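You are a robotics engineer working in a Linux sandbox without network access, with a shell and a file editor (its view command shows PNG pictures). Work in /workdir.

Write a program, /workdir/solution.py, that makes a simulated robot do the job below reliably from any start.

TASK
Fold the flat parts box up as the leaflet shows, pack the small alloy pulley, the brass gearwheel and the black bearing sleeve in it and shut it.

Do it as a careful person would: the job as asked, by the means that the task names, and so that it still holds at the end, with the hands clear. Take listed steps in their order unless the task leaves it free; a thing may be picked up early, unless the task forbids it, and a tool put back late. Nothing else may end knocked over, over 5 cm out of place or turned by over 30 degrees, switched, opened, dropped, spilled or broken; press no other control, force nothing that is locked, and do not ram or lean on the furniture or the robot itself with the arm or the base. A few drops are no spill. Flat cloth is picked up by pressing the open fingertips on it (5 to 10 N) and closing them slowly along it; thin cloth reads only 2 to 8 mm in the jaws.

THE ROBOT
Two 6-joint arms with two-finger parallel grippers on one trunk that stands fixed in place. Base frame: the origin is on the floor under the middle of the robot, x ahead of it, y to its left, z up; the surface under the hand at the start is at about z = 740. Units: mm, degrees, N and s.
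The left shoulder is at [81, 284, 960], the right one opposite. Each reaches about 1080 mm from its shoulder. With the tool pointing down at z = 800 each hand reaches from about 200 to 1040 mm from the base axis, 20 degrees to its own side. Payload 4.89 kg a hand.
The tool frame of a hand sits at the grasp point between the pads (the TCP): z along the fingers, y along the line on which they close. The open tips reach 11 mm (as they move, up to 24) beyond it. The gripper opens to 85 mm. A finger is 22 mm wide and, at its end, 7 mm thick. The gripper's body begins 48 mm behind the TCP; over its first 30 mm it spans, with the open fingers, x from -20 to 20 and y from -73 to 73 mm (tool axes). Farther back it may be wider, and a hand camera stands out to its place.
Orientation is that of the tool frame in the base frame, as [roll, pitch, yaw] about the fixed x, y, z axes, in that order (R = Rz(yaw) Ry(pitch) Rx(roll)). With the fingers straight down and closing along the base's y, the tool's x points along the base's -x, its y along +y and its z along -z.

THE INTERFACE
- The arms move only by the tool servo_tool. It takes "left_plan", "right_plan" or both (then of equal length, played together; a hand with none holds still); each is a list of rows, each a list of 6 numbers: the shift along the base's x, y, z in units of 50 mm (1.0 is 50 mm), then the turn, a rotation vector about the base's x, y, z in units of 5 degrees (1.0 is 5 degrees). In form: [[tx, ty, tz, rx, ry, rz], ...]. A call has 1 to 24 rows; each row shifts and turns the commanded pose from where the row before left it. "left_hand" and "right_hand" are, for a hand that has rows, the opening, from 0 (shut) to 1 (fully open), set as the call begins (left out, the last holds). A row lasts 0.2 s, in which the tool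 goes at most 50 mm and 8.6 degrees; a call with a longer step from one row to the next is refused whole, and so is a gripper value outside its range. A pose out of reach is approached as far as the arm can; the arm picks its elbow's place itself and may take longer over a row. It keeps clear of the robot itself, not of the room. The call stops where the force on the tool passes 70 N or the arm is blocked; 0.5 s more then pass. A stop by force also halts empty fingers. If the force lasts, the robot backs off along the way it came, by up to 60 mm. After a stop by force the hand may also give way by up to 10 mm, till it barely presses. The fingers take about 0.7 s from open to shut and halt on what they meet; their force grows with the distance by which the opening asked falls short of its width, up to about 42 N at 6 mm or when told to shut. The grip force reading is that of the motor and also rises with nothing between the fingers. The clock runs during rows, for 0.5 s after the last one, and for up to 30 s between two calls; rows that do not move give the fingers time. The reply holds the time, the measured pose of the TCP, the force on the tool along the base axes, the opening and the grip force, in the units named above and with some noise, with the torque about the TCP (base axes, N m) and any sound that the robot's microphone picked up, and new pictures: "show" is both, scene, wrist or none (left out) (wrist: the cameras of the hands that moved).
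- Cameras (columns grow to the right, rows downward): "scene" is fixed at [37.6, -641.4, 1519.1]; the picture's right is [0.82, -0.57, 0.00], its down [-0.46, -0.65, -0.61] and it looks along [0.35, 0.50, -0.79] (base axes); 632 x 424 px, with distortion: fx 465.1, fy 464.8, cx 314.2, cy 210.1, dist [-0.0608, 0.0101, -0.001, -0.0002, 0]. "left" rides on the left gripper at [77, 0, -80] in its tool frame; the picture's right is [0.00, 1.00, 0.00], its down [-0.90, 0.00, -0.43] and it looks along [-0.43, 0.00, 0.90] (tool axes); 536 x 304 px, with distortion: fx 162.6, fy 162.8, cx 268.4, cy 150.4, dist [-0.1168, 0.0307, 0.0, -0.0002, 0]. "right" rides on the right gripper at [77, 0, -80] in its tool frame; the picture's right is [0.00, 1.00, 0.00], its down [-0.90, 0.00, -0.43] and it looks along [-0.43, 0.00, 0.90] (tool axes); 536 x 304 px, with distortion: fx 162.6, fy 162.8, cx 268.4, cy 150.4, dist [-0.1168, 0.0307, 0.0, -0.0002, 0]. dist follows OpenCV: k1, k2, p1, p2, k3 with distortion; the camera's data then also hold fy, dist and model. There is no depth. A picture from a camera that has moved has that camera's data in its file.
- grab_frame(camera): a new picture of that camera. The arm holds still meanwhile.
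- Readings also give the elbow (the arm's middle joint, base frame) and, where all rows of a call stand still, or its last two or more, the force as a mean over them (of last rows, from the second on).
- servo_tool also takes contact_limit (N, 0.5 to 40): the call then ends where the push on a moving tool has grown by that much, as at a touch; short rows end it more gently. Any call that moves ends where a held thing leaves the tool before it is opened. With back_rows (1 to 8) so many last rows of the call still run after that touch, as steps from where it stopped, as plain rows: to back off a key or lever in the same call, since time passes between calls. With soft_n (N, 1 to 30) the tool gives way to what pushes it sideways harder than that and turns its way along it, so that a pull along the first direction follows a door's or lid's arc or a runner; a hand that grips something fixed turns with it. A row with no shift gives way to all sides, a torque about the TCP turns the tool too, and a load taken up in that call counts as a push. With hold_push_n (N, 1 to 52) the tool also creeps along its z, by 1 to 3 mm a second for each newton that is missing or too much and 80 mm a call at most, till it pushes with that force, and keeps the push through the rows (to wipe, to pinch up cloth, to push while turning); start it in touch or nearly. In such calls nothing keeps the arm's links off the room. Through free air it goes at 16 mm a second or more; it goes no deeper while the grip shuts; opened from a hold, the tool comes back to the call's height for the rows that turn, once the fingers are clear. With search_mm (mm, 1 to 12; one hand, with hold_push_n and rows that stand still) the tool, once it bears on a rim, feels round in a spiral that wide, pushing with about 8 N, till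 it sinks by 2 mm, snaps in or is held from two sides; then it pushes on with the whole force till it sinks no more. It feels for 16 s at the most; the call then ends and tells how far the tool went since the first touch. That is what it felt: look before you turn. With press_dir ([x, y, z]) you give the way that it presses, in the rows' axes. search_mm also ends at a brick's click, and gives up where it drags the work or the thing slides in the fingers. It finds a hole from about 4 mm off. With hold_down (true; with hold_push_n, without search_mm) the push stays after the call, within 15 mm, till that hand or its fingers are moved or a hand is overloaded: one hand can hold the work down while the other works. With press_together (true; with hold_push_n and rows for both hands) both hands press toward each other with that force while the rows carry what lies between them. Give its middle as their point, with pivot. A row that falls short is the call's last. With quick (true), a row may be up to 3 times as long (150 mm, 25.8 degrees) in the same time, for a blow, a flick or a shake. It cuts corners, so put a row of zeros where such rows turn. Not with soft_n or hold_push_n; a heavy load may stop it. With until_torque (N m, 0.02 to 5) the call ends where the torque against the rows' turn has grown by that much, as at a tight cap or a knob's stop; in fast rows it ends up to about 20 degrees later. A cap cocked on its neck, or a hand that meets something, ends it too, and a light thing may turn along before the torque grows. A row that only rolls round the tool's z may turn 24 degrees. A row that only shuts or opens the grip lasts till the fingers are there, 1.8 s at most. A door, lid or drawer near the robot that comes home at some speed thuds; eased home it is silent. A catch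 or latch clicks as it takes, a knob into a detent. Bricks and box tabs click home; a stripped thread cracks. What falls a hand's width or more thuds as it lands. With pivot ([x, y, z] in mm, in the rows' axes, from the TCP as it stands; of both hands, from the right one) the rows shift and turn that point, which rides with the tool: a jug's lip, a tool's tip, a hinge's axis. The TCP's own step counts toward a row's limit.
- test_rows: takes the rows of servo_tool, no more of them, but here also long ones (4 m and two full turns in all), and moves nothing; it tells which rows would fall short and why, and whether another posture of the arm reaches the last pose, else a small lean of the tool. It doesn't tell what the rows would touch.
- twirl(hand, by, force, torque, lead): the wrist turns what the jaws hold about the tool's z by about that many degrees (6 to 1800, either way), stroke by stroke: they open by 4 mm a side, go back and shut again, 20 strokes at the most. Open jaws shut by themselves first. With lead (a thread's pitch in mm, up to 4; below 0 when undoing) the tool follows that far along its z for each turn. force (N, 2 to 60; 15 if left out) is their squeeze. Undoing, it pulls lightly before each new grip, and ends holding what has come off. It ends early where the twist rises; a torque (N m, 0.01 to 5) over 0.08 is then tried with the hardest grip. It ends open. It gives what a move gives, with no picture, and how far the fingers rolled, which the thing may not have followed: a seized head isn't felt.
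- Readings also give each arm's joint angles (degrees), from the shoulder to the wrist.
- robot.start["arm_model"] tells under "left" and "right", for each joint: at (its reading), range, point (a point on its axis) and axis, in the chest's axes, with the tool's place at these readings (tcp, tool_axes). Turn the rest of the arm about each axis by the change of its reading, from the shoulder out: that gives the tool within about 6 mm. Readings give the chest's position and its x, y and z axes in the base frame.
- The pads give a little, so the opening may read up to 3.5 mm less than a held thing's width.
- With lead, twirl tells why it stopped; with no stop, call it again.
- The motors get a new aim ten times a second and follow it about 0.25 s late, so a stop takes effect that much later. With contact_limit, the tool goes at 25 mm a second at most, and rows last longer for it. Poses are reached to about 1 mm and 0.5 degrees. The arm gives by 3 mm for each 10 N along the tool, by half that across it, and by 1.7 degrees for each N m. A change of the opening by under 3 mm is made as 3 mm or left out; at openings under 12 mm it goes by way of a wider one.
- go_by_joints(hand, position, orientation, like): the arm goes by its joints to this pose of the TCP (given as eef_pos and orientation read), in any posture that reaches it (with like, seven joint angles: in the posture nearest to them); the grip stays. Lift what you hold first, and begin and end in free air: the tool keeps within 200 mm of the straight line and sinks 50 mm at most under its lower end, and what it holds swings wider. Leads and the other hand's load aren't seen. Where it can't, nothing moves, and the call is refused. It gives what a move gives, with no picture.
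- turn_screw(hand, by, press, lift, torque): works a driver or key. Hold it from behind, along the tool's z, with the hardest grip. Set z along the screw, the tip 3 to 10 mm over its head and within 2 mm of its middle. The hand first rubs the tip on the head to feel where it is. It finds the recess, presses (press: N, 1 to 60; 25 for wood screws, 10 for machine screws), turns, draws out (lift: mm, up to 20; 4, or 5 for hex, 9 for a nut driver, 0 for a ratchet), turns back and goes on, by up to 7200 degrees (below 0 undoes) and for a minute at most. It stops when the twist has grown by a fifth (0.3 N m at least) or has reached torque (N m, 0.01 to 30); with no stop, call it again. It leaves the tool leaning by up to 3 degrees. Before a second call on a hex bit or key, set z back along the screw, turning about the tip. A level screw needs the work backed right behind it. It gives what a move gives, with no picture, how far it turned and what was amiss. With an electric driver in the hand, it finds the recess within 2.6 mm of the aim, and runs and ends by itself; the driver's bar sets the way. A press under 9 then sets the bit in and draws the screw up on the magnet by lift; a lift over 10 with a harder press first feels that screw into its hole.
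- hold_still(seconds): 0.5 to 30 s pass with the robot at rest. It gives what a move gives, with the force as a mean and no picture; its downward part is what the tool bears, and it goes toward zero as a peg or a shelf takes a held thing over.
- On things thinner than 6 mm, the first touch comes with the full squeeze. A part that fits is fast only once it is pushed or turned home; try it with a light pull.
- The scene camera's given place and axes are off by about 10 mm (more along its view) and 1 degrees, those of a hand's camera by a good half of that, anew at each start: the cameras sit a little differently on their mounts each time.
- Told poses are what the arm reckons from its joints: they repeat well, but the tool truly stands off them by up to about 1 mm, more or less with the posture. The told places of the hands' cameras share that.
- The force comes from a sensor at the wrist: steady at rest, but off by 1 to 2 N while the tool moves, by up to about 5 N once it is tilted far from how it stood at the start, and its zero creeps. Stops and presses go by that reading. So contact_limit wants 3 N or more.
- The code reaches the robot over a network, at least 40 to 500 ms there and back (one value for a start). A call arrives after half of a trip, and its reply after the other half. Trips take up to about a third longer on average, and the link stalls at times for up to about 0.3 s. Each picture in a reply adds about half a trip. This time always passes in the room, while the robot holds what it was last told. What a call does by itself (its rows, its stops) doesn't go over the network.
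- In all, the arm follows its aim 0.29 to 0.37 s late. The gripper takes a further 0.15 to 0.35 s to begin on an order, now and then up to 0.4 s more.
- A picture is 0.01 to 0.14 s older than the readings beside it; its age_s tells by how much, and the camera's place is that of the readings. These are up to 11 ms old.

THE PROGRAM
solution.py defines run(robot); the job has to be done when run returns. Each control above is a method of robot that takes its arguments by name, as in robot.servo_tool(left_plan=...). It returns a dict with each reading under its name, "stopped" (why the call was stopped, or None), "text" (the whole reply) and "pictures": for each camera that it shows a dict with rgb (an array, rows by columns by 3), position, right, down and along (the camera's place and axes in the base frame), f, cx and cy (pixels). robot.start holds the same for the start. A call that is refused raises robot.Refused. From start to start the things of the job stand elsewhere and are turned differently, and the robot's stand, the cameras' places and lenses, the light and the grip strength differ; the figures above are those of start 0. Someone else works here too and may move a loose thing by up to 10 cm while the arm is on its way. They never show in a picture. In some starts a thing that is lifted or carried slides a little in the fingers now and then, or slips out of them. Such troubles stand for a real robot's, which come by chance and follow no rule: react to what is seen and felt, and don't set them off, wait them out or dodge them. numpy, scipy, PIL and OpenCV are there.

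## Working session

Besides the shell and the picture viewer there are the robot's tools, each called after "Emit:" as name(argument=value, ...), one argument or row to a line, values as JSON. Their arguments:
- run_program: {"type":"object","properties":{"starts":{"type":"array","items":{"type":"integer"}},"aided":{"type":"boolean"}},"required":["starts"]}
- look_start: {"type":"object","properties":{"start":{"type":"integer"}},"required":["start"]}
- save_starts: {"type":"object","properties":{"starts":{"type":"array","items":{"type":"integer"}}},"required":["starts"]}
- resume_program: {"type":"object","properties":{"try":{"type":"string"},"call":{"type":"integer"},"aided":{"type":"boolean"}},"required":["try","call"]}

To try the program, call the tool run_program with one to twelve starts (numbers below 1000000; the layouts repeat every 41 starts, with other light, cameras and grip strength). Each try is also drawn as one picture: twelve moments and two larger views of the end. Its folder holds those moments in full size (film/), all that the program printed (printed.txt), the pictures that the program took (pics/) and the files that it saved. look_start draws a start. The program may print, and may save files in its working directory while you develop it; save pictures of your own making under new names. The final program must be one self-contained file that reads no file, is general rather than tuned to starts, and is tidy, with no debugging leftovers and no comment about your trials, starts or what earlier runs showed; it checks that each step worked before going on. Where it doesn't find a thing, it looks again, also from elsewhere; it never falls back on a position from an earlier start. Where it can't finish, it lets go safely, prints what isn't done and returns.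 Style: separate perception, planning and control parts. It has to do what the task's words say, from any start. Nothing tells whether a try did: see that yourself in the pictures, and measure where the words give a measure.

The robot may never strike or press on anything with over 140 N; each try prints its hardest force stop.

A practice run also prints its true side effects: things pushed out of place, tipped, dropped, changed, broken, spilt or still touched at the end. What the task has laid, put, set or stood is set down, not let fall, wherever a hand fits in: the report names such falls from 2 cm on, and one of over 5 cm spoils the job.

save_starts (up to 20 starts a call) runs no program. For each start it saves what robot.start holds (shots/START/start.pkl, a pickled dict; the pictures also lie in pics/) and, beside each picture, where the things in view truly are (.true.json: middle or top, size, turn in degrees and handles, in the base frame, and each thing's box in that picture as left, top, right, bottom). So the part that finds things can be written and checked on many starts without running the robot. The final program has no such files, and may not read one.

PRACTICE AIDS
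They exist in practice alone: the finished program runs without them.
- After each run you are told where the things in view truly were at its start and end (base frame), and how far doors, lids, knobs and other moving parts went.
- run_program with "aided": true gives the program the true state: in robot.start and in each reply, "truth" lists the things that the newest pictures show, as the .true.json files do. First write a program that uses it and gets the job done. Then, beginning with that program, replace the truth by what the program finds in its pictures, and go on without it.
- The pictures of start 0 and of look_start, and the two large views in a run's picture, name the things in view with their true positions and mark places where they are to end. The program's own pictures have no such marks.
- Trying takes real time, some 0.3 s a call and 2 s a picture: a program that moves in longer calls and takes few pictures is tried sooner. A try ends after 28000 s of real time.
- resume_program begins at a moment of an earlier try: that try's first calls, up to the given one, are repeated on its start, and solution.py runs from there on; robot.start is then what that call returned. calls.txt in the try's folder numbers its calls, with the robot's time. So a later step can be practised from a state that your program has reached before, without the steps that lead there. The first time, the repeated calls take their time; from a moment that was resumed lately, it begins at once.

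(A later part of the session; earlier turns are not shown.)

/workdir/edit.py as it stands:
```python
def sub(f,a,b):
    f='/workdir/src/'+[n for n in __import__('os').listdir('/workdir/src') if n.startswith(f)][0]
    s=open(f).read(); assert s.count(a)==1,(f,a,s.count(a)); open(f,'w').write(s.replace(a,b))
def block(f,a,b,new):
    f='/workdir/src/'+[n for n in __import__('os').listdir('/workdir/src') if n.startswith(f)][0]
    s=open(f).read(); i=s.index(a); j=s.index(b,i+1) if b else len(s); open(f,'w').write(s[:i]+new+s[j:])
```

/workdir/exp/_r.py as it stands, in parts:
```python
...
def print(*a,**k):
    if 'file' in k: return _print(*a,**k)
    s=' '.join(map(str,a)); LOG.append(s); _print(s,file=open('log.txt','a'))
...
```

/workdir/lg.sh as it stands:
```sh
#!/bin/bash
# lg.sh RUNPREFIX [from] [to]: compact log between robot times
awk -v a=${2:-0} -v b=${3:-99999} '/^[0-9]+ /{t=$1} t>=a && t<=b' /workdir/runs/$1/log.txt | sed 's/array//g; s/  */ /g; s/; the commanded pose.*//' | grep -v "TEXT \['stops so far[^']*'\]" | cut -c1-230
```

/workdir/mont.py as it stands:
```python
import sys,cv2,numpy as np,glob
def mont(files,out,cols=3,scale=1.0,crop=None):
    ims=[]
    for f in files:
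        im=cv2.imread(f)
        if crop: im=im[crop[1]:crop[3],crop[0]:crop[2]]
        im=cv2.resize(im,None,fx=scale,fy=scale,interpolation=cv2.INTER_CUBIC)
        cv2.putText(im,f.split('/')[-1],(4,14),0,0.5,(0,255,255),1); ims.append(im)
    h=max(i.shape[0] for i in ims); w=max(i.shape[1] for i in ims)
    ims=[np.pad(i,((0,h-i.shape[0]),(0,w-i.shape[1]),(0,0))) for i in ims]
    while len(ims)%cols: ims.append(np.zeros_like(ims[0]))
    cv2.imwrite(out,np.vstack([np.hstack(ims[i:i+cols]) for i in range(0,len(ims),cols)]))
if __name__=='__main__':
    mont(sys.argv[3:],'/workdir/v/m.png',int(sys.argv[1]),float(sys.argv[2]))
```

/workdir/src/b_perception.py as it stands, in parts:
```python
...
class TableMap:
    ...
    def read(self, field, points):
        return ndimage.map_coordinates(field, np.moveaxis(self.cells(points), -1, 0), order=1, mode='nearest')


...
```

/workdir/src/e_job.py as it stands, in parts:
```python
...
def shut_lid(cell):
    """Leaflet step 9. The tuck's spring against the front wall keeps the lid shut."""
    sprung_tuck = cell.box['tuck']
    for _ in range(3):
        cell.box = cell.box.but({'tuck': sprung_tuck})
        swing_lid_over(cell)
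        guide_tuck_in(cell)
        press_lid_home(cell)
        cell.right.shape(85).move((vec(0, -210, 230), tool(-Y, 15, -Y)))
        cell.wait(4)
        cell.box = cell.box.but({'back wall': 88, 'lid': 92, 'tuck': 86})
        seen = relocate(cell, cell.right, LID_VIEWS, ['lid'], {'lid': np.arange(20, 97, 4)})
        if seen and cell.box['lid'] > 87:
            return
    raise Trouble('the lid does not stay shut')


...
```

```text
truly, at the end (base frame, mm): flat parts box middle [446.0, -265.0, 741.0], turned -176.0 degrees; small alloy pulley middle [409.0, -283.0, 751.0], turned -112.0 degrees; flat parts box inside top [446.0, -267.0, 743.0], turned -176.0 degrees; brass gearwheel middle [444.0, -231.0, 751.0], turned -174.0 degrees; black bearing sleeve middle [484.0, -278.0, 751.0], turned 80.0 degrees; flat parts box left back ear middle [514.0, -344.0, 768.0], turned to 89.4 degrees (shut 90.0, open 0.0); flat parts box back wall middle [452.0, -353.0, 768.0], turned to 87.6 degrees (shut 90.0, open 0.0); flat parts box right back ear middle [390.0, -353.0, 768.0], turned to 89.4 degrees (shut 90.0, open 0.0); flat parts box lid middle [447.0, -272.0, 795.0], turned to 91.8 degrees (shut 90.0, open 0.0); flat parts box left lid wing middle [531.0, -263.0, 775.0], turned to 95.2 degrees (shut 90.0, open 0.0); flat parts box left side middle [538.0, -259.0, 768.0], turned to 89.2 degrees (shut 90.0, open 0.0); flat parts box right lid wing middle [362.0, -274.0, 775.0], turned to 96.2 degrees (shut 90.0, open 0.0); flat parts box right side middle [355.0, -271.0, 768.0], turned to 89.2 degrees (shut 90.0, open 0.0)
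truly, parts that move: flat parts box left side turns from 90 (shut) to 0 (open) degrees: 0 at the start, 0 to 157.8 on the way, 89.2 at the end; flat parts box left back ear turns from 90 (shut) to 0 (open) degrees: 0 at the start, -68.3 to 151.8 on the way, 89.4 at the end; flat parts box left front ear turns from 90 (shut) to 0 (open) degrees: -0 at the start, -68.3 to 144.5 on the way, 89.6 at the end; flat parts box back wall turns from 90 (shut) to 0 (open) degrees: -0 at the start, -0 to 90.5 on the way, 87.6 at the end; flat parts box front wall turns from 90 (shut) to 0 (open) degrees: -0 at the start, -0.1 to 90.5 on the way, 89.5 at the end; flat parts box wall top turns from 90 (shut) to 0 (open) degrees: -0 at the start, -0.3 to 91 on the way, 86.9 at the end; flat parts box inner wall turns from 90 (shut) to 0 (open) degrees: -0 at the start, -0 to 130.8 on the way, 92.4 at the end; flat parts box left lid wing turns from 90 (shut) to 0 (open) degrees: 0 at the start, -0.1 to 162.7 on the way, 95.2 at the end
933 look x=445.6 y=-267.4 yaw=5.4 lid=11.7 agree 0.60 n 119 
      TRUE bw=88 fw=90 lbe=89 llw=95 ls=89 lid=92 lf=88 rbe=89 rlw=96 rs=89 wt=87 @446,-265,4
Stopped: the lid does not stay shut. Not done: shutting the lid.

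start 24: the program ran to its end; ended at 835 s after 375 calls; force stops 0; side effects: none; picture: runs/074_start24/film.png
truly, at the start (base frame, mm): flat parts box middle [438.0, -191.0, 741.0], turned 145.0 degrees; small alloy pulley middle [519.0, 78.0, 748.0], turned -61.0 degrees; flat parts box inside top [437.0, -192.0, 743.0], turned 145.0 degrees; brass gearwheel middle [433.0, 56.0, 748.0], turned 136.0 degrees; black bearing sleeve middle [423.0, 181.0, 748.0], turned -160.0 degrees; flat parts box left side middle [534.0, -259.0, 741.0], turned to 0.0 degrees (shut 90.0, open 0.0); flat parts box left back ear middle [469.0, -351.0, 741.0], turned to 0.0 degrees (shut 90.0, open 0.0); leaflet middle [765.0, -120.0, 873.0], turned -95.0 degrees; flat parts box left front ear middle [599.0, -167.0, 741.0], turned to -0.0 degrees (shut 90.0, open 0.0); flat parts box inner wall middle [537.0, -50.0, 741.0], turned to -0.0 degrees (shut 90.0, open 0.0); flat parts box right front ear middle [406.0, -31.0, 741.0], turned to -0.0 degrees (shut 90.0, open 0.0); flat parts box wall top middle [520.0, -74.0, 741.0], turned to -0.0 degrees (shut 90.0, open 0.0); flat parts box left lid wing middle [396.0, -437.0, 741.0], turned to 0.0 degrees (shut 90.0, open 0.0); flat parts box front wall middle [503.0, -98.0, 741.0], turned to -0.0 degrees (shut 90.0, open 0.0); flat parts box back wall middle [372.0, -284.0, 741.0], turned to -0.0 degrees (shut 90.0, open 0.0); flat parts box lid middle [310.0, -372.0, 741.0], turned to -0.0 degrees (shut 90.0, open 0.0)
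truly, at the end (base frame, mm): flat parts box middle [448.0, -256.0, 741.0], turned -177.0 degrees; small alloy pulley middle [413.0, -272.0, 751.0], turned -61.0 degrees; flat parts box inside top [448.0, -258.0, 743.0], turned -177.0 degrees; brass gearwheel middle [488.0, -268.0, 751.0], turned 136.0 degrees; black bearing sleeve middle [448.0, -220.0, 751.0], turned 109.0 degrees; flat parts box left back ear middle [515.0, -336.0, 768.0], turned to 89.4 degrees (shut 90.0, open 0.0); flat parts box back wall middle [453.0, -344.0, 768.0], turned to 87.6 degrees (shut 90.0, open 0.0); flat parts box right back ear middle [390.0, -343.0, 768.0], turned to 89.4 degrees (shut 90.0, open 0.0); flat parts box lid middle [448.0, -263.0, 795.0], turned to 91.9 degrees (shut 90.0, open 0.0); flat parts box left lid wing middle [533.0, -255.0, 775.0], turned to 96.1 degrees (shut 90.0, open 0.0); flat parts box left side middle [539.0, -251.0, 768.0], turned to 89.3 degrees (shut 90.0, open 0.0); flat parts box right lid wing middle [363.0, -265.0, 775.0], turned to 95.9 degrees (shut 90.0, open 0.0); flat parts box right side middle [356.0, -261.0, 768.0], turned to 89.3 degrees (shut 90.0, open 0.0)
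truly, parts that move: flat parts box left side turns from 90 (shut) to 0 (open) degrees: 0 at the start, 0 to 158.3 on the way, 89.3 at the end; flat parts box left back ear turns from 90 (shut) to 0 (open) degrees: 0 at the start, -69.7 to 154.2 on the way, 89.4 at the end; flat parts box left front ear turns from 90 (shut) to 0 (open) degrees: -0 at the start, -69.7 to 145.9 on the way, 89.6 at the end; flat parts box inner wall turns from 90 (shut) to 0 (open) degrees: -0 at the start, -0 to 130.4 on the way, 92.3 at the end; flat parts box right front ear turns from 90 (shut) to 0 (open) degrees: -0 at the start, -66.7 to 142.2 on the way, 89.6 at the end; flat parts box wall top turns from 90 (shut) to 0 (open) degrees: -0 at the start, -0.5 to 91 on the way, 86.9 at the end; flat parts box left lid wing turns from 90 (shut) to 0 (open) degrees: 0 at the start, -0.2 to 164.5 on the way, 96.1 at the end; flat parts box front wall turns from 90 (shut) to 0 (open) degrees: -0 at the start, -0.1 to 90.5 on the way, 89.5 at the end
826 look x=446.8 y=-255.3 yaw=4.2 lid=15.5 agree 0.68 n 138 
      TRUE bw=88 fw=90 lbe=89 llw=96 ls=89 lid=92 lf=88 rbe=89 rlw=96 rs=89 wt=87 @448,-256,3
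Stopped: the lid does not stay shut. Not done: shutting the lid.

start 29: the program ran to its end; ended at 979 s after 391 calls; force stops 0; side effects: none; picture: runs/074_start29/film.png
truly, at the start (base frame, mm): flat parts box middle [431.0, -220.0, 741.0], turned -162.0 degrees; small alloy pulley middle [457.0, 85.0, 748.0], turned -7.0 degrees; flat parts box inside top [432.0, -222.0, 743.0], turned -162.0 degrees; brass gearwheel middle [492.0, 260.0, 748.0], turned 68.0 degrees; black bearing sleeve middle [608.0, 292.0, 748.0], turned -147.0 degrees; leaflet middle [792.0, -216.0, 873.0], turned -108.0 degrees; flat parts box left back ear middle [579.0, -290.0, 741.0], turned to 0.0 degrees (shut 90.0, open 0.0); flat parts box left side middle [544.0, -183.0, 741.0], turned to 0.0 degrees (shut 90.0, open 0.0); flat parts box left lid wing middle [604.0, -400.0, 741.0], turned to 0.0 degrees (shut 90.0, open 0.0); flat parts box back wall middle [467.0, -328.0, 741.0], turned to -0.0 degrees (shut 90.0, open 0.0); flat parts box left front ear middle [508.0, -76.0, 741.0], turned to -0.0 degrees (shut 90.0, open 0.0); flat parts box lid middle [501.0, -430.0, 741.0], turned to 0.0 degrees (shut 90.0, open 0.0); flat parts box inner wall middle [378.0, -56.0, 741.0], turned to -0.0 degrees (shut 90.0, open 0.0); flat parts box front wall middle [396.0, -112.0, 741.0], turned to -0.0 degrees (shut 90.0, open 0.0); flat parts box wall top middle [387.0, -84.0, 741.0], turned to -0.0 degrees (shut 90.0, open 0.0); flat parts box right back ear middle [354.0, -364.0, 741.0], turned to 0.0 degrees (shut 90.0, open 0.0)
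truly, at the end (base frame, mm): flat parts box middle [441.0, -256.0, 741.0], turned -172.0 degrees; small alloy pulley middle [406.0, -275.0, 751.0], turned -7.0 degrees; flat parts box inside top [442.0, -258.0, 743.0], turned -172.0 degrees; brass gearwheel middle [481.0, -266.0, 751.0], turned 68.0 degrees; black bearing sleeve middle [435.0, -221.0, 751.0], turned 122.0 degrees; flat parts box back wall middle [453.0, -343.0, 768.0], turned to 87.6 degrees (shut 90.0, open 0.0); flat parts box left back ear middle [514.0, -330.0, 768.0], turned to 89.5 degrees (shut 90.0, open 0.0); flat parts box right back ear middle [391.0, -347.0, 768.0], turned to 89.5 degrees (shut 90.0, open 0.0); flat parts box lid middle [442.0, -263.0, 795.0], turned to 91.9 degrees (shut 90.0, open 0.0); flat parts box left lid wing middle [526.0, -248.0, 775.0], turned to 96.3 degrees (shut 90.0, open 0.0); flat parts box left side middle [532.0, -244.0, 768.0], turned to 90.6 degrees (shut 90.0, open 0.0); flat parts box right lid wing middle [358.0, -271.0, 775.0], turned to 96.6 degrees (shut 90.0, open 0.0); flat parts box right side middle [351.0, -268.0, 768.0], turned to 89.5 degrees (shut 90.0, open 0.0)
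truly, parts that move: flat parts box left back ear turns from 90 (shut) to 0 (open) degrees: 0 at the start, -70.4 to 154.1 on the way, 89.5 at the end; flat parts box left side turns from 90 (shut) to 0 (open) degrees: 0 at the start, 0 to 158.5 on the way, 90.6 at the end; flat parts box left lid wing turns from 90 (shut) to 0 (open) degrees: 0 at the start, 0 to 163.7 on the way, 96.3 at the end; flat parts box back wall turns from 90 (shut) to 0 (open) degrees: -0 at the start, -0 to 90.5 on the way, 87.6 at the end; flat parts box left front ear turns from 90 (shut) to 0 (open) degrees: -0 at the start, -70.4 to 143.9 on the way, 89.6 at the end; flat parts box lid turns from 90 (shut) to 0 (open) degrees: 0 at the start, -1.2 to 91.9 on the way, 91.9 at the end; flat parts box inner wall turns from 90 (shut) to 0 (open) degrees: -0 at the start, -0 to 137.8 on the way, 91.8 at the end; flat parts box front wall turns from 90 (shut) to 0 (open) degrees: -0 at the start, -0.1 to 90.6 on the way, 89.5 at the end
967 look x=440.1 y=-255.4 yaw=8.0 agree 0.90 n 285 
      TRUE bw=88 fw=90 lbe=90 llw=96 ls=91 lid=92 lf=88 rbe=90 rlw=97 rs=90 wt=87 @441,-256,8
The box is folded, packed and shut.

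start 31: the program ran to its end; ended at 926 s after 373 calls; force stops 0; side effects: none; picture: runs/074_start31/film.png
truly, at the start (base frame, mm): flat parts box middle [493.0, -178.0, 741.0], turned 169.0 degrees; small alloy pulley middle [407.0, 128.0, 748.0], turned 10.0 degrees; flat parts box inside top [493.0, -179.0, 743.0], turned 169.0 degrees; brass gearwheel middle [639.0, 25.0, 748.0], turned 98.0 degrees; black bearing sleeve middle [609.0, 220.0, 748.0], turned 1.0 degrees; flat parts box left back ear middle [587.0, -311.0, 741.0], turned to 0.0 degrees (shut 90.0, open 0.0); leaflet middle [817.0, -187.0, 873.0], turned -82.0 degrees; flat parts box left side middle [609.0, -201.0, 741.0], turned to 0.0 degrees (shut 90.0, open 0.0); flat parts box left lid wing middle [554.0, -419.0, 741.0], turned to 0.0 degrees (shut 90.0, open 0.0); flat parts box back wall middle [471.0, -289.0, 741.0], turned to -0.0 degrees (shut 90.0, open 0.0); flat parts box lid middle [450.0, -395.0, 741.0], turned to 0.0 degrees (shut 90.0, open 0.0); flat parts box left front ear middle [631.0, -91.0, 741.0], turned to -0.0 degrees (shut 90.0, open 0.0); flat parts box front wall middle [515.0, -67.0, 741.0], turned to -0.0 degrees (shut 90.0, open 0.0); flat parts box lid flap middle [429.0, -496.0, 741.0], turned to 0.0 degrees (shut 90.0, open 0.0); flat parts box right back ear middle [355.0, -265.0, 741.0], turned to 0.0 degrees (shut 90.0, open 0.0); flat parts box wall top middle [521.0, -37.0, 741.0], turned to -0.0 degrees (shut 90.0, open 0.0)
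truly, at the end (base frame, mm): flat parts box middle [445.0, -260.0, 741.0], turned -174.0 degrees; small alloy pulley middle [484.0, -272.0, 751.0], turned 20.0 degrees; flat parts box inside top [445.0, -262.0, 743.0], turned -174.0 degrees; brass gearwheel middle [410.0, -278.0, 751.0], turned 98.0 degrees; black bearing sleeve middle [443.0, -225.0, 751.0], turned -89.0 degrees; flat parts box back wall middle [454.0, -347.0, 768.0], turned to 87.6 degrees (shut 90.0, open 0.0); flat parts box left back ear middle [515.0, -337.0, 768.0], turned to 89.4 degrees (shut 90.0, open 0.0); flat parts box right back ear middle [391.0, -349.0, 768.0], turned to 89.4 degrees (shut 90.0, open 0.0); flat parts box lid middle [446.0, -267.0, 796.0], turned to 91.5 degrees (shut 90.0, open 0.0); flat parts box left lid wing middle [530.0, -255.0, 775.0], turned to 95.9 degrees (shut 90.0, open 0.0); flat parts box left side middle [536.0, -251.0, 768.0], turned to 89.3 degrees (shut 90.0, open 0.0); flat parts box right lid wing middle [361.0, -272.0, 775.0], turned to 96.7 degrees (shut 90.0, open 0.0); flat parts box right side middle [353.0, -269.0, 768.0], turned to 89.4 degrees (shut 90.0, open 0.0)
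truly, parts that move: flat parts box left back ear turns from 90 (shut) to 0 (open) degrees: 0 at the start, -69.5 to 152.7 on the way, 89.4 at the end; flat parts box left side turns from 90 (shut) to 0 (open) degrees: 0 at the start, 0 to 158.2 on the way, 89.3 at the end; flat parts box left lid wing turns from 90 (shut) to 0 (open) degrees: 0 at the start, 0 to 163.7 on the way, 95.9 at the end; flat parts box back wall turns from 90 (shut) to 0 (open) degrees: -0 at the start, -0 to 90.5 on the way, 87.6 at the end; flat parts box lid turns from 90 (shut) to 0 (open) degrees: 0 at the start, -1.2 to 91.5 on the way, 91.5 at the end; flat parts box left front ear turns from 90 (shut) to 0 (open) degrees: -0 at the start, -69.6 to 145.3 on the way, 89.6 at the end; flat parts box front wall turns from 90 (shut) to 0 (open) degrees: -0 at the start, -0.1 to 90.5 on the way, 89.5 at the end; flat parts box lid flap turns from 90 (shut) to 0 (open) degrees: 0 at the start, -0.1 to 117.7 on the way, 88.1 at the end
914 look x=445.0 y=-261.0 yaw=6.0 agree 0.99 n 299 
      TRUE bw=88 fw=90 iw=93 lbe=89 lfe=90 llw=96 ls=89 lid=92 lf=88 rbe=89 rfe=90 rlw=97 rs=89 wt=86 @445,-260,6
The box is folded, packed and shut.

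start 33: the program ran to its end; ended at 781 s after 359 calls; force stops 0; side effects: none; picture: runs/074_start33/film.png
truly, at the start (base frame, mm): flat parts box middle [477.0, -86.0, 741.0], turned -175.0 degrees; small alloy pulley middle [330.0, 172.0, 748.0], turned 145.0 degrees; flat parts box inside top [478.0, -88.0, 743.0], turned -175.0 degrees; brass gearwheel middle [515.0, 153.0, 748.0], turned -61.0 degrees; black bearing sleeve middle [426.0, 277.0, 748.0], turned -19.0 degrees; leaflet middle [754.0, -220.0, 873.0], turned -84.0 degrees; flat parts box left back ear middle [605.0, -188.0, 741.0], turned to 0.0 degrees (shut 90.0, open 0.0); flat parts box left lid wing middle [604.0, -300.0, 741.0], turned to 0.0 degrees (shut 90.0, open 0.0); flat parts box left side middle [595.0, -75.0, 741.0], turned to 0.0 degrees (shut 90.0, open 0.0); flat parts box back wall middle [487.0, -199.0, 741.0], turned to -0.0 degrees (shut 90.0, open 0.0); flat parts box lid middle [497.0, -306.0, 741.0], turned to 0.0 degrees (shut 90.0, open 0.0); flat parts box lid flap middle [506.0, -409.0, 741.0], turned to 0.0 degrees (shut 90.0, open 0.0); flat parts box left front ear middle [585.0, 37.0, 741.0], turned to -0.0 degrees (shut 90.0, open 0.0); flat parts box right lid wing middle [390.0, -319.0, 741.0], turned to 0.0 degrees (shut 90.0, open 0.0); flat parts box right back ear middle [370.0, -208.0, 741.0], turned to 0.0 degrees (shut 90.0, open 0.0); flat parts box front wall middle [467.0, 27.0, 741.0], turned to -0.0 degrees (shut 90.0, open 0.0)
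truly, at the end (base frame, mm): flat parts box middle [448.0, -242.0, 741.0], turned -174.0 degrees; small alloy pulley middle [487.0, -253.0, 751.0], turned 144.0 degrees; flat parts box inside top [449.0, -243.0, 743.0], turned -174.0 degrees; brass gearwheel middle [411.0, -260.0, 751.0], turned -61.0 degrees; black bearing sleeve middle [446.0, -211.0, 751.0], turned 170.0 degrees; flat parts box back wall middle [458.0, -329.0, 768.0], turned to 87.6 degrees (shut 90.0, open 0.0); flat parts box left back ear middle [519.0, -318.0, 768.0], turned to 89.4 degrees (shut 90.0, open 0.0); flat parts box right back ear middle [395.0, -331.0, 768.0], turned to 89.5 degrees (shut 90.0, open 0.0); flat parts box lid middle [449.0, -249.0, 796.0], turned to 91.4 degrees (shut 90.0, open 0.0); flat parts box left lid wing middle [533.0, -236.0, 775.0], turned to 95.3 degrees (shut 90.0, open 0.0); flat parts box left side middle [540.0, -232.0, 768.0], turned to 89.3 degrees (shut 90.0, open 0.0); flat parts box right lid wing middle [364.0, -254.0, 775.0], turned to 96.1 degrees (shut 90.0, open 0.0)
truly, parts that move: flat parts box left back ear turns from 90 (shut) to 0 (open) degrees: 0 at the start, -68.1 to 152.5 on the way, 89.4 at the end; flat parts box left lid wing turns from 90 (shut) to 0 (open) degrees: 0 at the start, 0 to 163 on the way, 95.3 at the end; flat parts box left side turns from 90 (shut) to 0 (open) degrees: 0 at the start, 0 to 157.8 on the way, 89.3 at the end; flat parts box back wall turns from 90 (shut) to 0 (open) degrees: -0 at the start, -0 to 90.5 on the way, 87.6 at the end; flat parts box lid turns from 90 (shut) to 0 (open) degrees: 0 at the start, -1.2 to 91.4 on the way, 91.4 at the end; flat parts box lid flap turns from 90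 (shut) to 0 (open) degrees: 0 at the start, -0.1 to 117.4 on the way, 88.2 at the end; flat parts box left front ear turns from 90 (shut) to 0 (open) degrees: -0 at the start, -68.2 to 143.7 on the way, 89.6 at the end; flat parts box right lid wing turns from 90 (shut) to 0 (open) degrees: 0 at the start, 0 to 164.3 on the way, 96.1 at the end
771 look x=447.8 y=-241.1 yaw=5.5 agree 0.98 n 312 
      TRUE bw=88 fw=90 iw=93 lbe=89 lfe=90 llw=95 ls=89 lid=91 lf=88 rbe=90 rfe=90 rlw=96 rs=89 wt=86 @448,-242,6
The box is folded, packed and shut.
```

```bash
cd /workdir && for s in 21 24; do echo == $s; ./lg.sh 074_start$s | sed -n '/lid 50/,$p' | cut -c1-170 | grep -v "lid 8[47]"; done; ls runs/074_start21/pics | tail -5; python3 mont.py 2 1 $(ls runs/074_start21/pics/*.png | tail -4) $(ls runs/074_start24/pics/*.png | tail -2)
```

```text
== 21
791 lid 50 l tip [-0. 92.9 42.1] F [-2.3 -3.1 1.1] op 0.0 r tip [ -0.8 2.2 134.7] F [ 1.7 -0.8 0.7] op 0.0
800 tuck in l tip [ 0.2 76.4 64.8] F [-2.3 -3.2 1.2] op 0.0 r tip [-0.4 30.1 80.4] F [ 1.8 -0.2 1.4] op 0.0
809 lid 88.7 r tip [-1.1 32.7 59.8] F [2.6 0.4 1.6] op 0.0
827 look x=446.1 y=-265.6 yaw=4.9 lid=7.6 agree 0.64 n 110 
 TRUE bw=88 fw=90 iw=92 lbe=89 lfe=90 llw=95 ls=89 lid=92 lf=88 rbe=90 rfe=90 rlw=96 rs=89 wt=87 @446,-265,4
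845 lid 50 l tip [-0. 93.1 42.1] F [-2.3 -3.2 1.3] op 0.0 r tip [ -0.1 3.3 134.4] F [ 0.9 -0. -0.1] op 0.0
854 tuck in l tip [ 0.4 76.1 65.2] F [-2.7 -4.3 1.4] op 0.0 r tip [ 0.2 30.5 80.2] F [1.5 0.5 0.3] op 0.0
862 lid 88.7 r tip [ 0.2 33.1 60.1] F [1.6 0.5 0.6] op 0.0
880 look x=445.1 y=-267.1 yaw=5.6 lid=-349.0 agree 0.69 n 122 
 TRUE bw=88 fw=90 lbe=89 llw=95 ls=89 lid=92 lf=88 rbe=90 rlw=96 rs=89 wt=87 @446,-265,4
897 lid 50 l tip [-0.1 93.3 42.3] F [-2.6 -3.1 1.1] op 0.0 r tip [ 0.2 3.1 133.9] F [1.2 0. 0.1] op 0.0
906 tuck in l tip [-0. 76. 65.7] F [-2.6 -4.1 0.9] op 0.0 r tip [ 0.1 30.8 80.6] F [1.6 0.4 0.5] op 0.0
915 lid 88.7 r tip [-0.2 33.6 60. ] F [1.7 0.4 0.6] op 0.0
933 look x=445.6 y=-267.4 yaw=5.4 lid=11.7 agree 0.60 n 119 
 TRUE bw=88 fw=90 lbe=89 llw=95 ls=89 lid=92 lf=88 rbe=89 rlw=96 rs=89 wt=87 @446,-265,4
Stopped: the lid does not stay shut. Not done: shutting the lid.
== 24
690 lid 50 l tip [ 0.4 92.6 41.6] F [-0.5 1.3 0.5] op 0.0 r tip [ 0.3 3.4 134.8] F [ 0.4 -1.4 1. ] op 0.0
699 tuck in l tip [ 0. 75.3 65.4] F [-0.4 1.8 0.8] op 0.0 r tip [ 0.4 30.8 80.8] F [ 0.5 -0.8 1.6] op 0.0
707 lid 88.7 r tip [ 0.6 33.1 60.7] F [ 1. -0.5 1.3] op 0.0
724 look x=447.1 y=-255.2 yaw=4.0 lid=15.4 agree 0.66 n 139 
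 TRUE bw=88 fw=90 iw=92 lbe=89 lfe=90 llw=96 ls=89 lid=92 lf=88 rbe=89 rfe=90 rlw=96 rs=89 wt=87 @448,-256,3
741 lid 50 l tip [ 0.3 92.2 41.7] F [-0.1 1.3 0.7] op 0.0 r tip [ 0.5 3.1 134.3] F [ 0.4 -0.8 -0.4] op 0.0
750 tuck in l tip [ 0.8 75.1 65.1] F [0.3 1. 1.1] op 0.0 r tip [ 1. 30.1 80.6] F [ 0.5 -0.5 0.4] op 0.0
758 lid 88.7 r tip [ 0.3 32.7 60.2] F [ 0.6 -0.6 1.4] op 0.0
775 look x=447.3 y=-255.6 yaw=4.0 lid=15.9 agree 0.74 n 146 
 TRUE bw=88 fw=90 lbe=89 llw=96 ls=89 lid=92 lf=88 rbe=89 rlw=96 rs=89 wt=87 @448,-256,3
792 lid 50 l tip [ 0.4 92.4 42.1] F [-0.3 0.9 0.5] op 0.0 r tip [ 0. 3.4 133.9] F [ 0.5 -0.1 0.3] op 0.0
801 tuck in l tip [ 0.1 75.6 65.3] F [-0. 1.1 1.1] op 0.0 r tip [-0.4 30.2 80. ] F [ 0.3 -0.1 0.7] op 0.0
809 lid 88.7 r tip [-0.4 32.7 59.7] F [ 0.3 -0.4 1. ] op 0.0
826 look x=446.8 y=-255.3 yaw=4.2 lid=15.5 agree 0.68 n 138 
 TRUE bw=88 fw=90 lbe=89 llw=96 ls=89 lid=92 lf=88 rbe=89 rlw=96 rs=89 wt=87 @448,-256,3
Stopped: the lid does not stay shut. Not done: shutting the lid.
409_right.png
430_right.json
430_right.png
451_right.json
451_right.png
```

View /workdir/v/m.png

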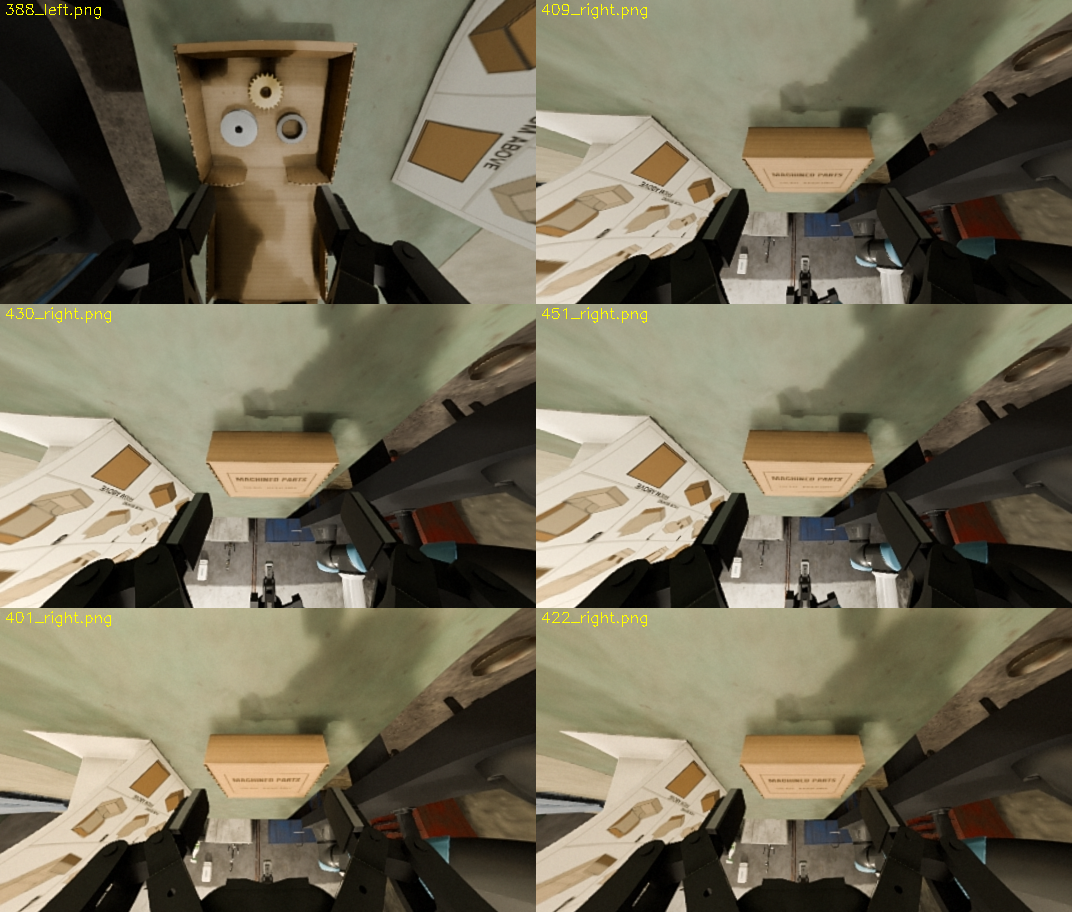

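```bash
cd /workdir && python3 - <<'E'
from edit import *
sub('e_',"{'lid': np.arange(20, 97, 4)}","{'lid': np.arange(76, 97, 4)}")
E
cat > anom.py <<'E'
import sys,glob,re
for d in sorted(glob.glob('/workdir/runs/%s*'%sys.argv[1])):
    L=[l for l in open(d+'/log.txt') if 'TEXT' not in l and 'TRUE' not in l]
    c=lambda k:sum(1 for l in L if re.match(r'\d+ +'+k+r'\b',l))
    ag=[float(m) for l in L if ' look ' in l for m in re.findall(r'agree (\S+)',l)]
    T=open(d+'/log.txt').read()
    marks=[eval(l) for l in open(d+'/marks.txt')]
    print(d.split('/')[-1],'survey',c('survey'),'table',c('table'),'over',c('over'),'wallup',c('wall up'),'leaned',c('leaned'),'lever',c('lever'),'pinch',c('pinch r'),'gripped',c('gripped'),'carried',c('carried'),'lid50',c('lid 50'),'looks',len(ag),'low',[a for a in ag if a<0.56],'stops',T.count('left the tool'),'reach',T.count('out of reach'),[round(m['t']) for m in marks])
E
python3 anom.py 074; python3 anom.py 072
```

```text
074_start13 survey 2 table 6 over 5 wallup 1 leaned 1 lever 6 pinch 1 gripped 3 carried 3 lid50 1 looks 22 low [] stops 2 reach 0 [104, 198, 225, 344, 401, 431, 604, 712, 765]
074_start14 survey 3 table 6 over 5 wallup 1 leaned 1 lever 6 pinch 1 gripped 3 carried 3 lid50 1 looks 22 low [] stops 2 reach 0 [141, 233, 259, 380, 439, 469, 644, 758, 811]
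074_start15 survey 3 table 6 over 5 wallup 1 leaned 1 lever 5 pinch 1 gripped 3 carried 3 lid50 1 looks 23 low [0.46, 0.46] stops 1 reach 0 [172, 262, 289, 410, 482, 511, 687, 804, 857]
074_start16 survey 3 table 6 over 5 wallup 1 leaned 1 lever 4 pinch 1 gripped 4 carried 3 lid50 1 looks 23 low [0.39] stops 2 reach 0 [170, 257, 283, 400, 471, 501, 672, 794, 847]
074_start17 survey 2 table 6 over 5 wallup 1 leaned 1 lever 6 pinch 1 gripped 4 carried 4 lid50 1 looks 22 low [] stops 3 reach 0 [105, 192, 219, 338, 395, 424, 593, 740, 793]
074_start21 survey 3 table 6 over 5 wallup 1 leaned 1 lever 3 pinch 1 gripped 3 carried 3 lid50 3 looks 24 low [] stops 4 reach 0 [168, 259, 286, 403, 461, 491, 664, 776]
074_start24 survey 2 table 6 over 5 wallup 1 leaned 1 lever 4 pinch 1 gripped 3 carried 3 lid50 3 looks 22 low [] stops 2 reach 0 [103, 194, 219, 327, 382, 411, 572, 675]
074_start29 survey 2 table 6 over 5 wallup 1 leaned 1 lever 4 pinch 1 gripped 3 carried 3 lid50 3 looks 24 low [] stops 8 reach 0 [112, 212, 254, 389, 451, 483, 668, 799, 969]
074_start31 survey 3 table 6 over 5 wallup 1 leaned 1 lever 4 pinch 1 gripped 4 carried 3 lid50 1 looks 22 low [0.54] stops 4 reach 0 [181, 277, 307, 440, 502, 534, 717, 860, 916]
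074_start33 survey 2 table 6 over 5 wallup 1 leaned 1 lever 3 pinch 1 gripped 4 carried 4 lid50 1 looks 23 low [] stops 3 reach 0 [103, 188, 213, 325, 377, 406, 577, 722, 773]
072_start10 survey 3 table 6 over 5 wallup 1 leaned 1 lever 6 pinch 1 gripped 3 carried 3 lid50 1 looks 25 low [0.55] stops 8 reach 0 [158, 240, 276, 384, 436, 465, 630, 737, 788]
072_start11 survey 2 table 3 over 2 wallup 1 leaned 1 lever 8 pinch 0 gripped 0 carried 0 lid50 0 looks 6 low [] stops 2 reach 0 [111, 208, 236]
072_start12 survey 3 table 6 over 5 wallup 1 leaned 1 lever 6 pinch 1 gripped 3 carried 3 lid50 1 looks 21 low [] stops 9 reach 0 [164, 250, 275, 389, 445, 474, 636, 751, 801]
072_start2 survey 2 table 6 over 5 wallup 1 leaned 1 lever 7 pinch 1 gripped 5 carried 5 lid50 1 looks 24 low [] stops 3 reach 0 [102, 189, 226, 334, 391, 420, 586, 770, 823]
072_start28 survey 4 table 6 over 5 wallup 3 leaned 1 lever 7 pinch 1 gripped 4 carried 3 lid50 1 looks 23 low [] stops 4 reach 0 [212, 294, 330, 500, 554, 582, 737, 858, 907]
072_start3 survey 2 table 6 over 5 wallup 1 leaned 1 lever 6 pinch 1 gripped 4 carried 3 lid50 1 looks 21 low [] stops 13 reach 0 [102, 192, 218, 342, 397, 426, 597, 717, 769]
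072_start4 survey 3 table 6 over 5 wallup 1 leaned 1 lever 5 pinch 1 gripped 3 carried 3 lid50 1 looks 21 low [] stops 2 reach 0 [155, 237, 261, 361, 412, 441, 599, 706, 756]
072_start40 survey 3 table 6 over 5 wallup 1 leaned 1 lever 7 pinch 1 gripped 3 carried 3 lid50 1 looks 21 low [] stops 2 reach 0 [161, 248, 273, 379, 433, 462, 625, 728, 779]
072_start7 survey 3 table 6 over 5 wallup 1 leaned 1 lever 6 pinch 1 gripped 3 carried 3 lid50 1 looks 23 low [] stops 3 reach 0 [161, 247, 284, 389, 445, 474, 639, 743, 794]
072_start8 survey 2 table 6 over 5 wallup 1 leaned 1 lever 7 pinch 1 gripped 3 carried 3 lid50 1 looks 21 low [0.53] stops 1 reach 0 [116, 216, 244, 364, 429, 462, 650, 790, 847]
```

```bash
cd /workdir && ./lg.sh 074_start29 | sed -n '/lid 50/,$p' | cut -c1-170 | grep "look\|TRUE"; echo; ./lg.sh 074_start15 | grep -A1 -B2 "agree 0.46" | cut -c1-170; ./lg.sh 074_start16 | grep -A3 -B2 "agree 0.39"| cut -c1-170;  ./lg.sh 072_start28 330 500 | cut -c1-150 | head -70
```

```text
854 look x=441.2 y=-255.7 yaw=7.7 lid=4.7 agree 0.84 n 142 
 TRUE bw=88 fw=90 iw=92 lbe=90 lfe=90 llw=96 ls=91 lid=92 lf=88 rbe=90 rfe=90 rlw=97 rs=90 wt=87 @441,-256,8
910 look x=441.1 y=-255.6 yaw=7.7 lid=7.6 agree 0.85 n 150 
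 TRUE bw=88 fw=90 lbe=90 llw=96 ls=91 lid=92 lf=88 rbe=90 rlw=97 rs=90 wt=87 @441,-256,8
967 look x=440.1 y=-255.4 yaw=8.0 agree 0.90 n 285 
 TRUE bw=88 fw=90 lbe=90 llw=96 ls=91 lid=92 lf=88 rbe=90 rlw=97 rs=90 wt=87 @441,-256,8

 TRUE @469,-125,-24
30 workplace [ 475. -260. 2.] 2742.7 1.7
45 look x=470.5 y=-125.6 yaw=-24.0 agree 0.46 n 130 
 TRUE @469,-125,-24
--
632 top r tip [ 0.5 -331.9 32.6] F [ 1. -10.7 5.4] op 72.2
639 over r tip [ -0.3 -292.6 32.5] F [-0. -2.1 -0.2] op 0.0
651 look x=465.1 y=-251.7 yaw=2.6 tuck=56.2 agree 0.46 n 42 
 TRUE bw=32 iw=92 lbe=87 llw=96 ls=89 lf=68 rbe=86 rlw=97 rs=90 wt=87 @463,-271,3
 TRUE @460,-138,-20
31 workplace [ 445. -260. 6.] 1910.9 0.0
45 look x=461.4 y=-138.8 yaw=-20.0 agree 0.39 n 69 
 TRUE @460,-138,-20
50 touch l tip [ 0.8 171.4 2.4] F [0.3 0.1 0.3] op 0.0 r tip [ 0.1 -324.9 5.3] F [ 0.5 -0. 1.2] op 0.0
64 slid l tip [-45.3 36. 2.3] F [ 1.2 5.7 12.8] op 0.0 r tip [ 167.4 -410. 4.9] F [-7.3 2.2 16.1] op 0.0
338 table l tip [ -0.2 205.8 -0.4] F [-1.8 -0.3 3.7] op 85.1
341 edge l tip [ 0.4 196.8 -0.3] F [0.5 9.5 4.5] op 85.6
348 top l tip [ 0.2 168.6 45.9] F [-0.8 8. 7.6] op 85.6
359 wall up l tip [-0.1 74.9 79.4] F [0. 1.6 0.9] op 0.0
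360 bend l tip [ 0. 70.1 71.9] F [-0.5 1.1 6.2] op 0.0
362 bend l tip [ 0.2 66.5 61.4] F [-1.2 -0.5 8.8] op 0.0
363 bend l tip [ 0.1 66.6 57.4] F [-0.2 2. 10.7] op 0.0
364 bend l tip [ 0.1 65.8 53. ] F [-0.3 -0.3 10. ] op 0.0
365 bend l tip [ 0.5 65.4 50. ] F [-0.4 -3.2 13.4] op 0.0
367 bend l tip [ 0.8 64.5 48.5] F [-1.4 -3.6 16.9] op 0.0
368 bend l tip [ 0.8 64.6 48.1] F [-2.1 -5.7 22.2] op 0.0
381 close l tip [ 0.7 100.8 32.2] F [ 0.3 16.4 0.2] op 51.3
395 wall up l tip [ 0.2 73.9 78.8] F [-0.6 0.9 -0.5] op 0.0
396 bend l tip [-0.1 70.1 69.5] F [-0.3 0.6 0.5] op 0.0
398 bend l tip [-0.2 66.9 58.7] F [-0.8 -0.3 1.9] op 0.0
399 bend l tip [ 0.1 65.7 55.7] F [-1.5 -0.5 6.4] op 0.0
400 bend l tip [ 0.2 64.3 52.3] F [-2.3 -2.3 9.8] op 0.0
402 bend l tip [ 0.1 64.2 51.6] F [-3.1 -5. 17.2] op 0.0
414 close l tip [ 0.4 100.7 32.4] F [-0.1 15.9 0. ] op 52.0
428 wall up l tip [-0.5 74.9 78.2] F [-0.8 0.8 -0.2] op 0.0
430 bend l tip [-0.5 70.3 68.7] F [-0.3 0.5 0.7] op 0.0
431 bend l tip [-0.7 67.4 57.8] F [-0.5 0.7 1.4] op 0.0
432 bend l tip [-0.6 66.4 53.8] F [-1.1 0.7 2.4] op 0.0
434 bend l tip [-0.6 65.3 51.8] F [-3.1 -0. 8.6] op 0.0
435 bend l tip [-0.6 65.2 51.3] F [-5.4 -0.7 18.6] op 0.0
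 TEXT ['stopped in row 6 (left hand): the held thing left the tool
449 close l tip [-0.5 89.8 35.6] F [-0.1 1.4 1.3] op 42.1
 TEXT ['stopped in row 5 (left hand): the held thing left the tool
452 close l tip [-0.4 89.7 33.3] F [0. 1.1 1.7] op 35.2
453 close l tip [-0. 89.1 31.1] F [-0.4 -2. 3.9] op 27.6
 TEXT ['stopped in row 6 (left hand): the held thing left the tool
456 close l tip [-0.1 86.8 31.7] F [-1.4 -5.5 9.4] op 18.9
458 close l tip [-0. 87.1 29.2] F [ -1. -12.4 8.6] op 16.1
 TEXT ['stopped in row 16 (left hand): the held thing left the tool
463 leaned l tip [-7.2 81.7 32.4] F [ 7.4 -8.8 0.5] op 12.4
471 pinched l tip [-8.6 83.3 24. ] F [-6.9 6.2 11.8] op 9.2
473 lever l tip [-8.7 83.2 23.9] F [-9. 9.4 25.2] op 9.2 1.0
475 lever l tip [-8.7 83.3 23.9] F [-8.4 9.9 30.7] op 9.2 1.7
476 lever l tip [-8.7 83.3 23.8] F [-9.6 9.3 34. ] op 9.2 2.4
478 lever l tip [-8.8 83.2 23.9] F [-10.5 12.8 37.9] op 9.2 3.2
 TEXT ['heard: click, click']
479 lever l tip [-9.7 83.7 23.7] F [-7. 9.2 41.4] op 9.7 3.1
480 lever l tip [-10. 83.6 23.8] F [-6.9 9.6 41.1] op 9.7 2.8
482 lever l tip [-10.3 83.7 24.1] F [-6.4 8.1 45.7] op 9.7 4.2
488 eased l tip [-11.3 84.2 24.8] F [ 4.6 -1.8 -0.6] op 9.7
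498 look x=445.2 y=-243.7 yaw=6.7 front wall=92.1 agree 0.78 n 112 
 TRUE fw=90 iw=88 lbe=-34 lfe=90 ls=91 rbe=-31 rfe=90 rs=91 wt=92 @446,-244,7
```

```bash
cd /workdir && ./lg.sh 072_start2 586 772 | grep -v TRUE | cut -c1-200; ./lg.sh 074_start17 593 741 | grep -v "TRUE\|parts" | cut -c1-200; ./lg.sh 074_start33 577 723 | grep -v "TRUE\|parts" | cut -c1-200
```

```text
593 parts
596 parts ('brass', ([674.5, 169.5]), 0.6)
601 parts ('brass', ([676., 174.]), 0.92)
607 gripped l tip [274.9 387.8 3.7] F [-0.3 0.3 0.5] op 47.5
 TEXT ['stopped in row 7 (left hand): the held thing left the tool
609 carried l tip [186.8 316.1 29.7] F [-0.1 0.6 0.5] op 4.5
616 look x=450.3 y=-245.7 yaw=6.8 agree 0.87 n 90 
618 parts
620 parts
624 parts
628 parts
631 parts ('brass', ([646. , 142.5]), 0.93)
635 parts ('brass', ([647.5, 144. ]), 0.92)
641 gripped l tip [241.8 363.8 3.9] F [-0.3 0.1 0.3] op 47.5
649 carried l tip [-37.1 -13.5 30.2] F [-0.1 -0.2 -1.9] op 47.5
651 down l tip [-37. -13.5 6.8] F [-0.1 0.5 2.3] op 47.5
658 look x=450.3 y=-245.3 yaw=6.8 agree 0.88 n 92 
660 parts ('brass', ([ 414.8, -262.8]), 0.77)
662 parts
665 parts
668 parts ('small', ([340. , 254.5]), 0.74) ('black', ([505. , 263.5]), 0.81)
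672 parts ('small', ([338.5, 254.5]), 0.87)
678 gripped l tip [-51.2 509.8 6. ] F [-0.6 0.3 0.9] op 50.8
686 carried l tip [ 38.6 -13.1 31.2] F [-0.3 0.2 -0.5] op 50.8
688 down l tip [ 38.9 -13.3 8.6] F [0.2 0.1 1.6] op 50.8
696 look x=450.2 y=-245.6 yaw=6.8 agree 0.92 n 91 
697 parts ('small', ([ 488.2, -254.1]), 0.93) ('brass', ([ 414.7, -263.1]), 0.74)
699 parts
702 parts
705 parts ('black', ([505. , 263.5]), 0.8)
709 parts ('black', ([506.5, 263.5]), 0.74)
716 gripped l tip [115.8 498.4 3.9] F [-0.2 -0. 0.3] op 44.0
 TEXT ['stopped in row 9 (left hand): the held thing left the tool
718 carried l tip [ 67. 357.7 30.7] F [ 0.1 0.1 -0.2] op 11.5
725 look x=450.5 y=-245.7 yaw=6.8 agree 0.91 n 91 
727 parts ('small', ([ 488.5, -254.2]), 0.95) ('brass', ([ 415. , -263.2]), 0.76)
728 parts ('small', ([ 488.5, -254.2]), 0.95) ('brass', ([ 415. , -263.2]), 0.79)
732 parts ('small', ([ 488.5, -254.2]), 0.95) ('brass', ([ 415. , -263.2]), 0.79)
737 parts
739 parts
742 parts ('black', ([490., 184.]), 0.74)
746 parts ('brass', ([484. , 185.5]), 0.69)
753 gripped l tip [ 84.7 423.6 3.2] F [0.1 0.2 0.4] op 42.8
760 carried l tip [ 0.5 34.7 29.8] F [-0.4 0.5 -0.8] op 42.8
762 down l tip [ 0.5 34.3 6. ] F [ 0.1 -0.1 1.3] op 42.8
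767 look x=450.2 y=-245.8 yaw=6.8 agree 0.86 n 87 
769 parts ('small', ([ 488.2, -254.3]), 0.95) ('brass', ([ 414.7, -263.3]), 0.74) ('black', ([ 447.7, -218.3]), 0.77)
614 gripped l tip [278.8 327.2 4.7] F [-0.2 0.8 -0.1] op 50.9
621 carried l tip [-38. -14.4 31.1] F [-0.8 0.1 -0.6] op 50.9
624 down l tip [-37.7 -14.6 11.5] F [ 0.7 -0.6 1.3] op 50.4
631 look x=441.6 y=-246.3 yaw=5.9 agree 0.96 n 96 
649 gripped l tip [-105.1 338.2 3.1] F [-0.3 0.9 0.5] op 44.0
655 carried l tip [ 37.8 -13.8 29.8] F [-0. 0.7 -1.6] op 44.0
658 down l tip [ 38. -14. 5.9] F [-0.8 0.1 0.7] op 44.0
665 look x=441.7 y=-246.3 yaw=5.8 agree 0.95 n 94 
686 gripped l tip [ 99.3 416.2 4.3] F [-0.5 0.2 0.7] op 47.7
 TEXT ['stopped in row 11 (left hand): the held thing left the tool
689 carried l tip [ 32.7 245.7 30.4] F [-0.2 0.7 -0. ] op 24.8
696 look x=441.7 y=-246.2 yaw=5.9 agree 0.92 n 88 
722 gripped l tip [ 60.8 319.2 4. ] F [-0.5 0.4 0.8] op 47.7
729 carried l tip [-0.1 35.2 30.6] F [-0.1 0.6 -1.4] op 47.7
731 down l tip [-0.3 35.3 6.8] F [-0.3 0.7 0.2] op 47.7
737 look x=441.6 y=-246.1 yaw=5.9 agree 0.95 n 90 
599 gripped l tip [109.1 382.9 4.1] F [-0.3 -0.4 0.4] op 47.6
606 carried l tip [-38.2 -14.7 30.6] F [-0.3 -0.5 -1.3] op 47.6
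608 down l tip [-38.2 -14.3 7.1] F [ 0.2 -0.2 0.6] op 47.6
615 look x=448.7 y=-241.5 yaw=5.8 agree 0.84 n 88 
635 gripped l tip [-76.1 423.3 4.8] F [-0.5 0.4 0.2] op 50.8
641 carried l tip [ 37.2 -14.5 31.2] F [-0.9 0.5 -0.4] op 50.8
644 down l tip [ 37.1 -14.1 7.6] F [ 0.4 -0. 1.2] op 50.8
651 look x=448.9 y=-241.5 yaw=5.8 agree 0.89 n 91 
671 gripped l tip [ 30.3 518.2 3.7] F [-0.3 -0. 0.6] op 43.8
 TEXT ['stopped in row 22 (left hand): the held thing left the tool
676 carried l tip [ 0.3 111.5 72. ] F [-0.2 0.2 -0.1] op 4.5
682 look x=448.7 y=-241.3 yaw=5.9 agree 0.87 n 89 
704 gripped l tip [ -3.7 162.5 3.4] F [0.1 0.2 0.6] op 42.7
711 carried l tip [-0.1 35.1 30.2] F [ 0.5 0.3 -0.4] op 42.7
713 down l tip [ 0. 35. 6.4] F [-0.3 0.1 1.8] op 42.7
718 look x=448.7 y=-241.6 yaw=5.9 agree 0.93 n 91 
```

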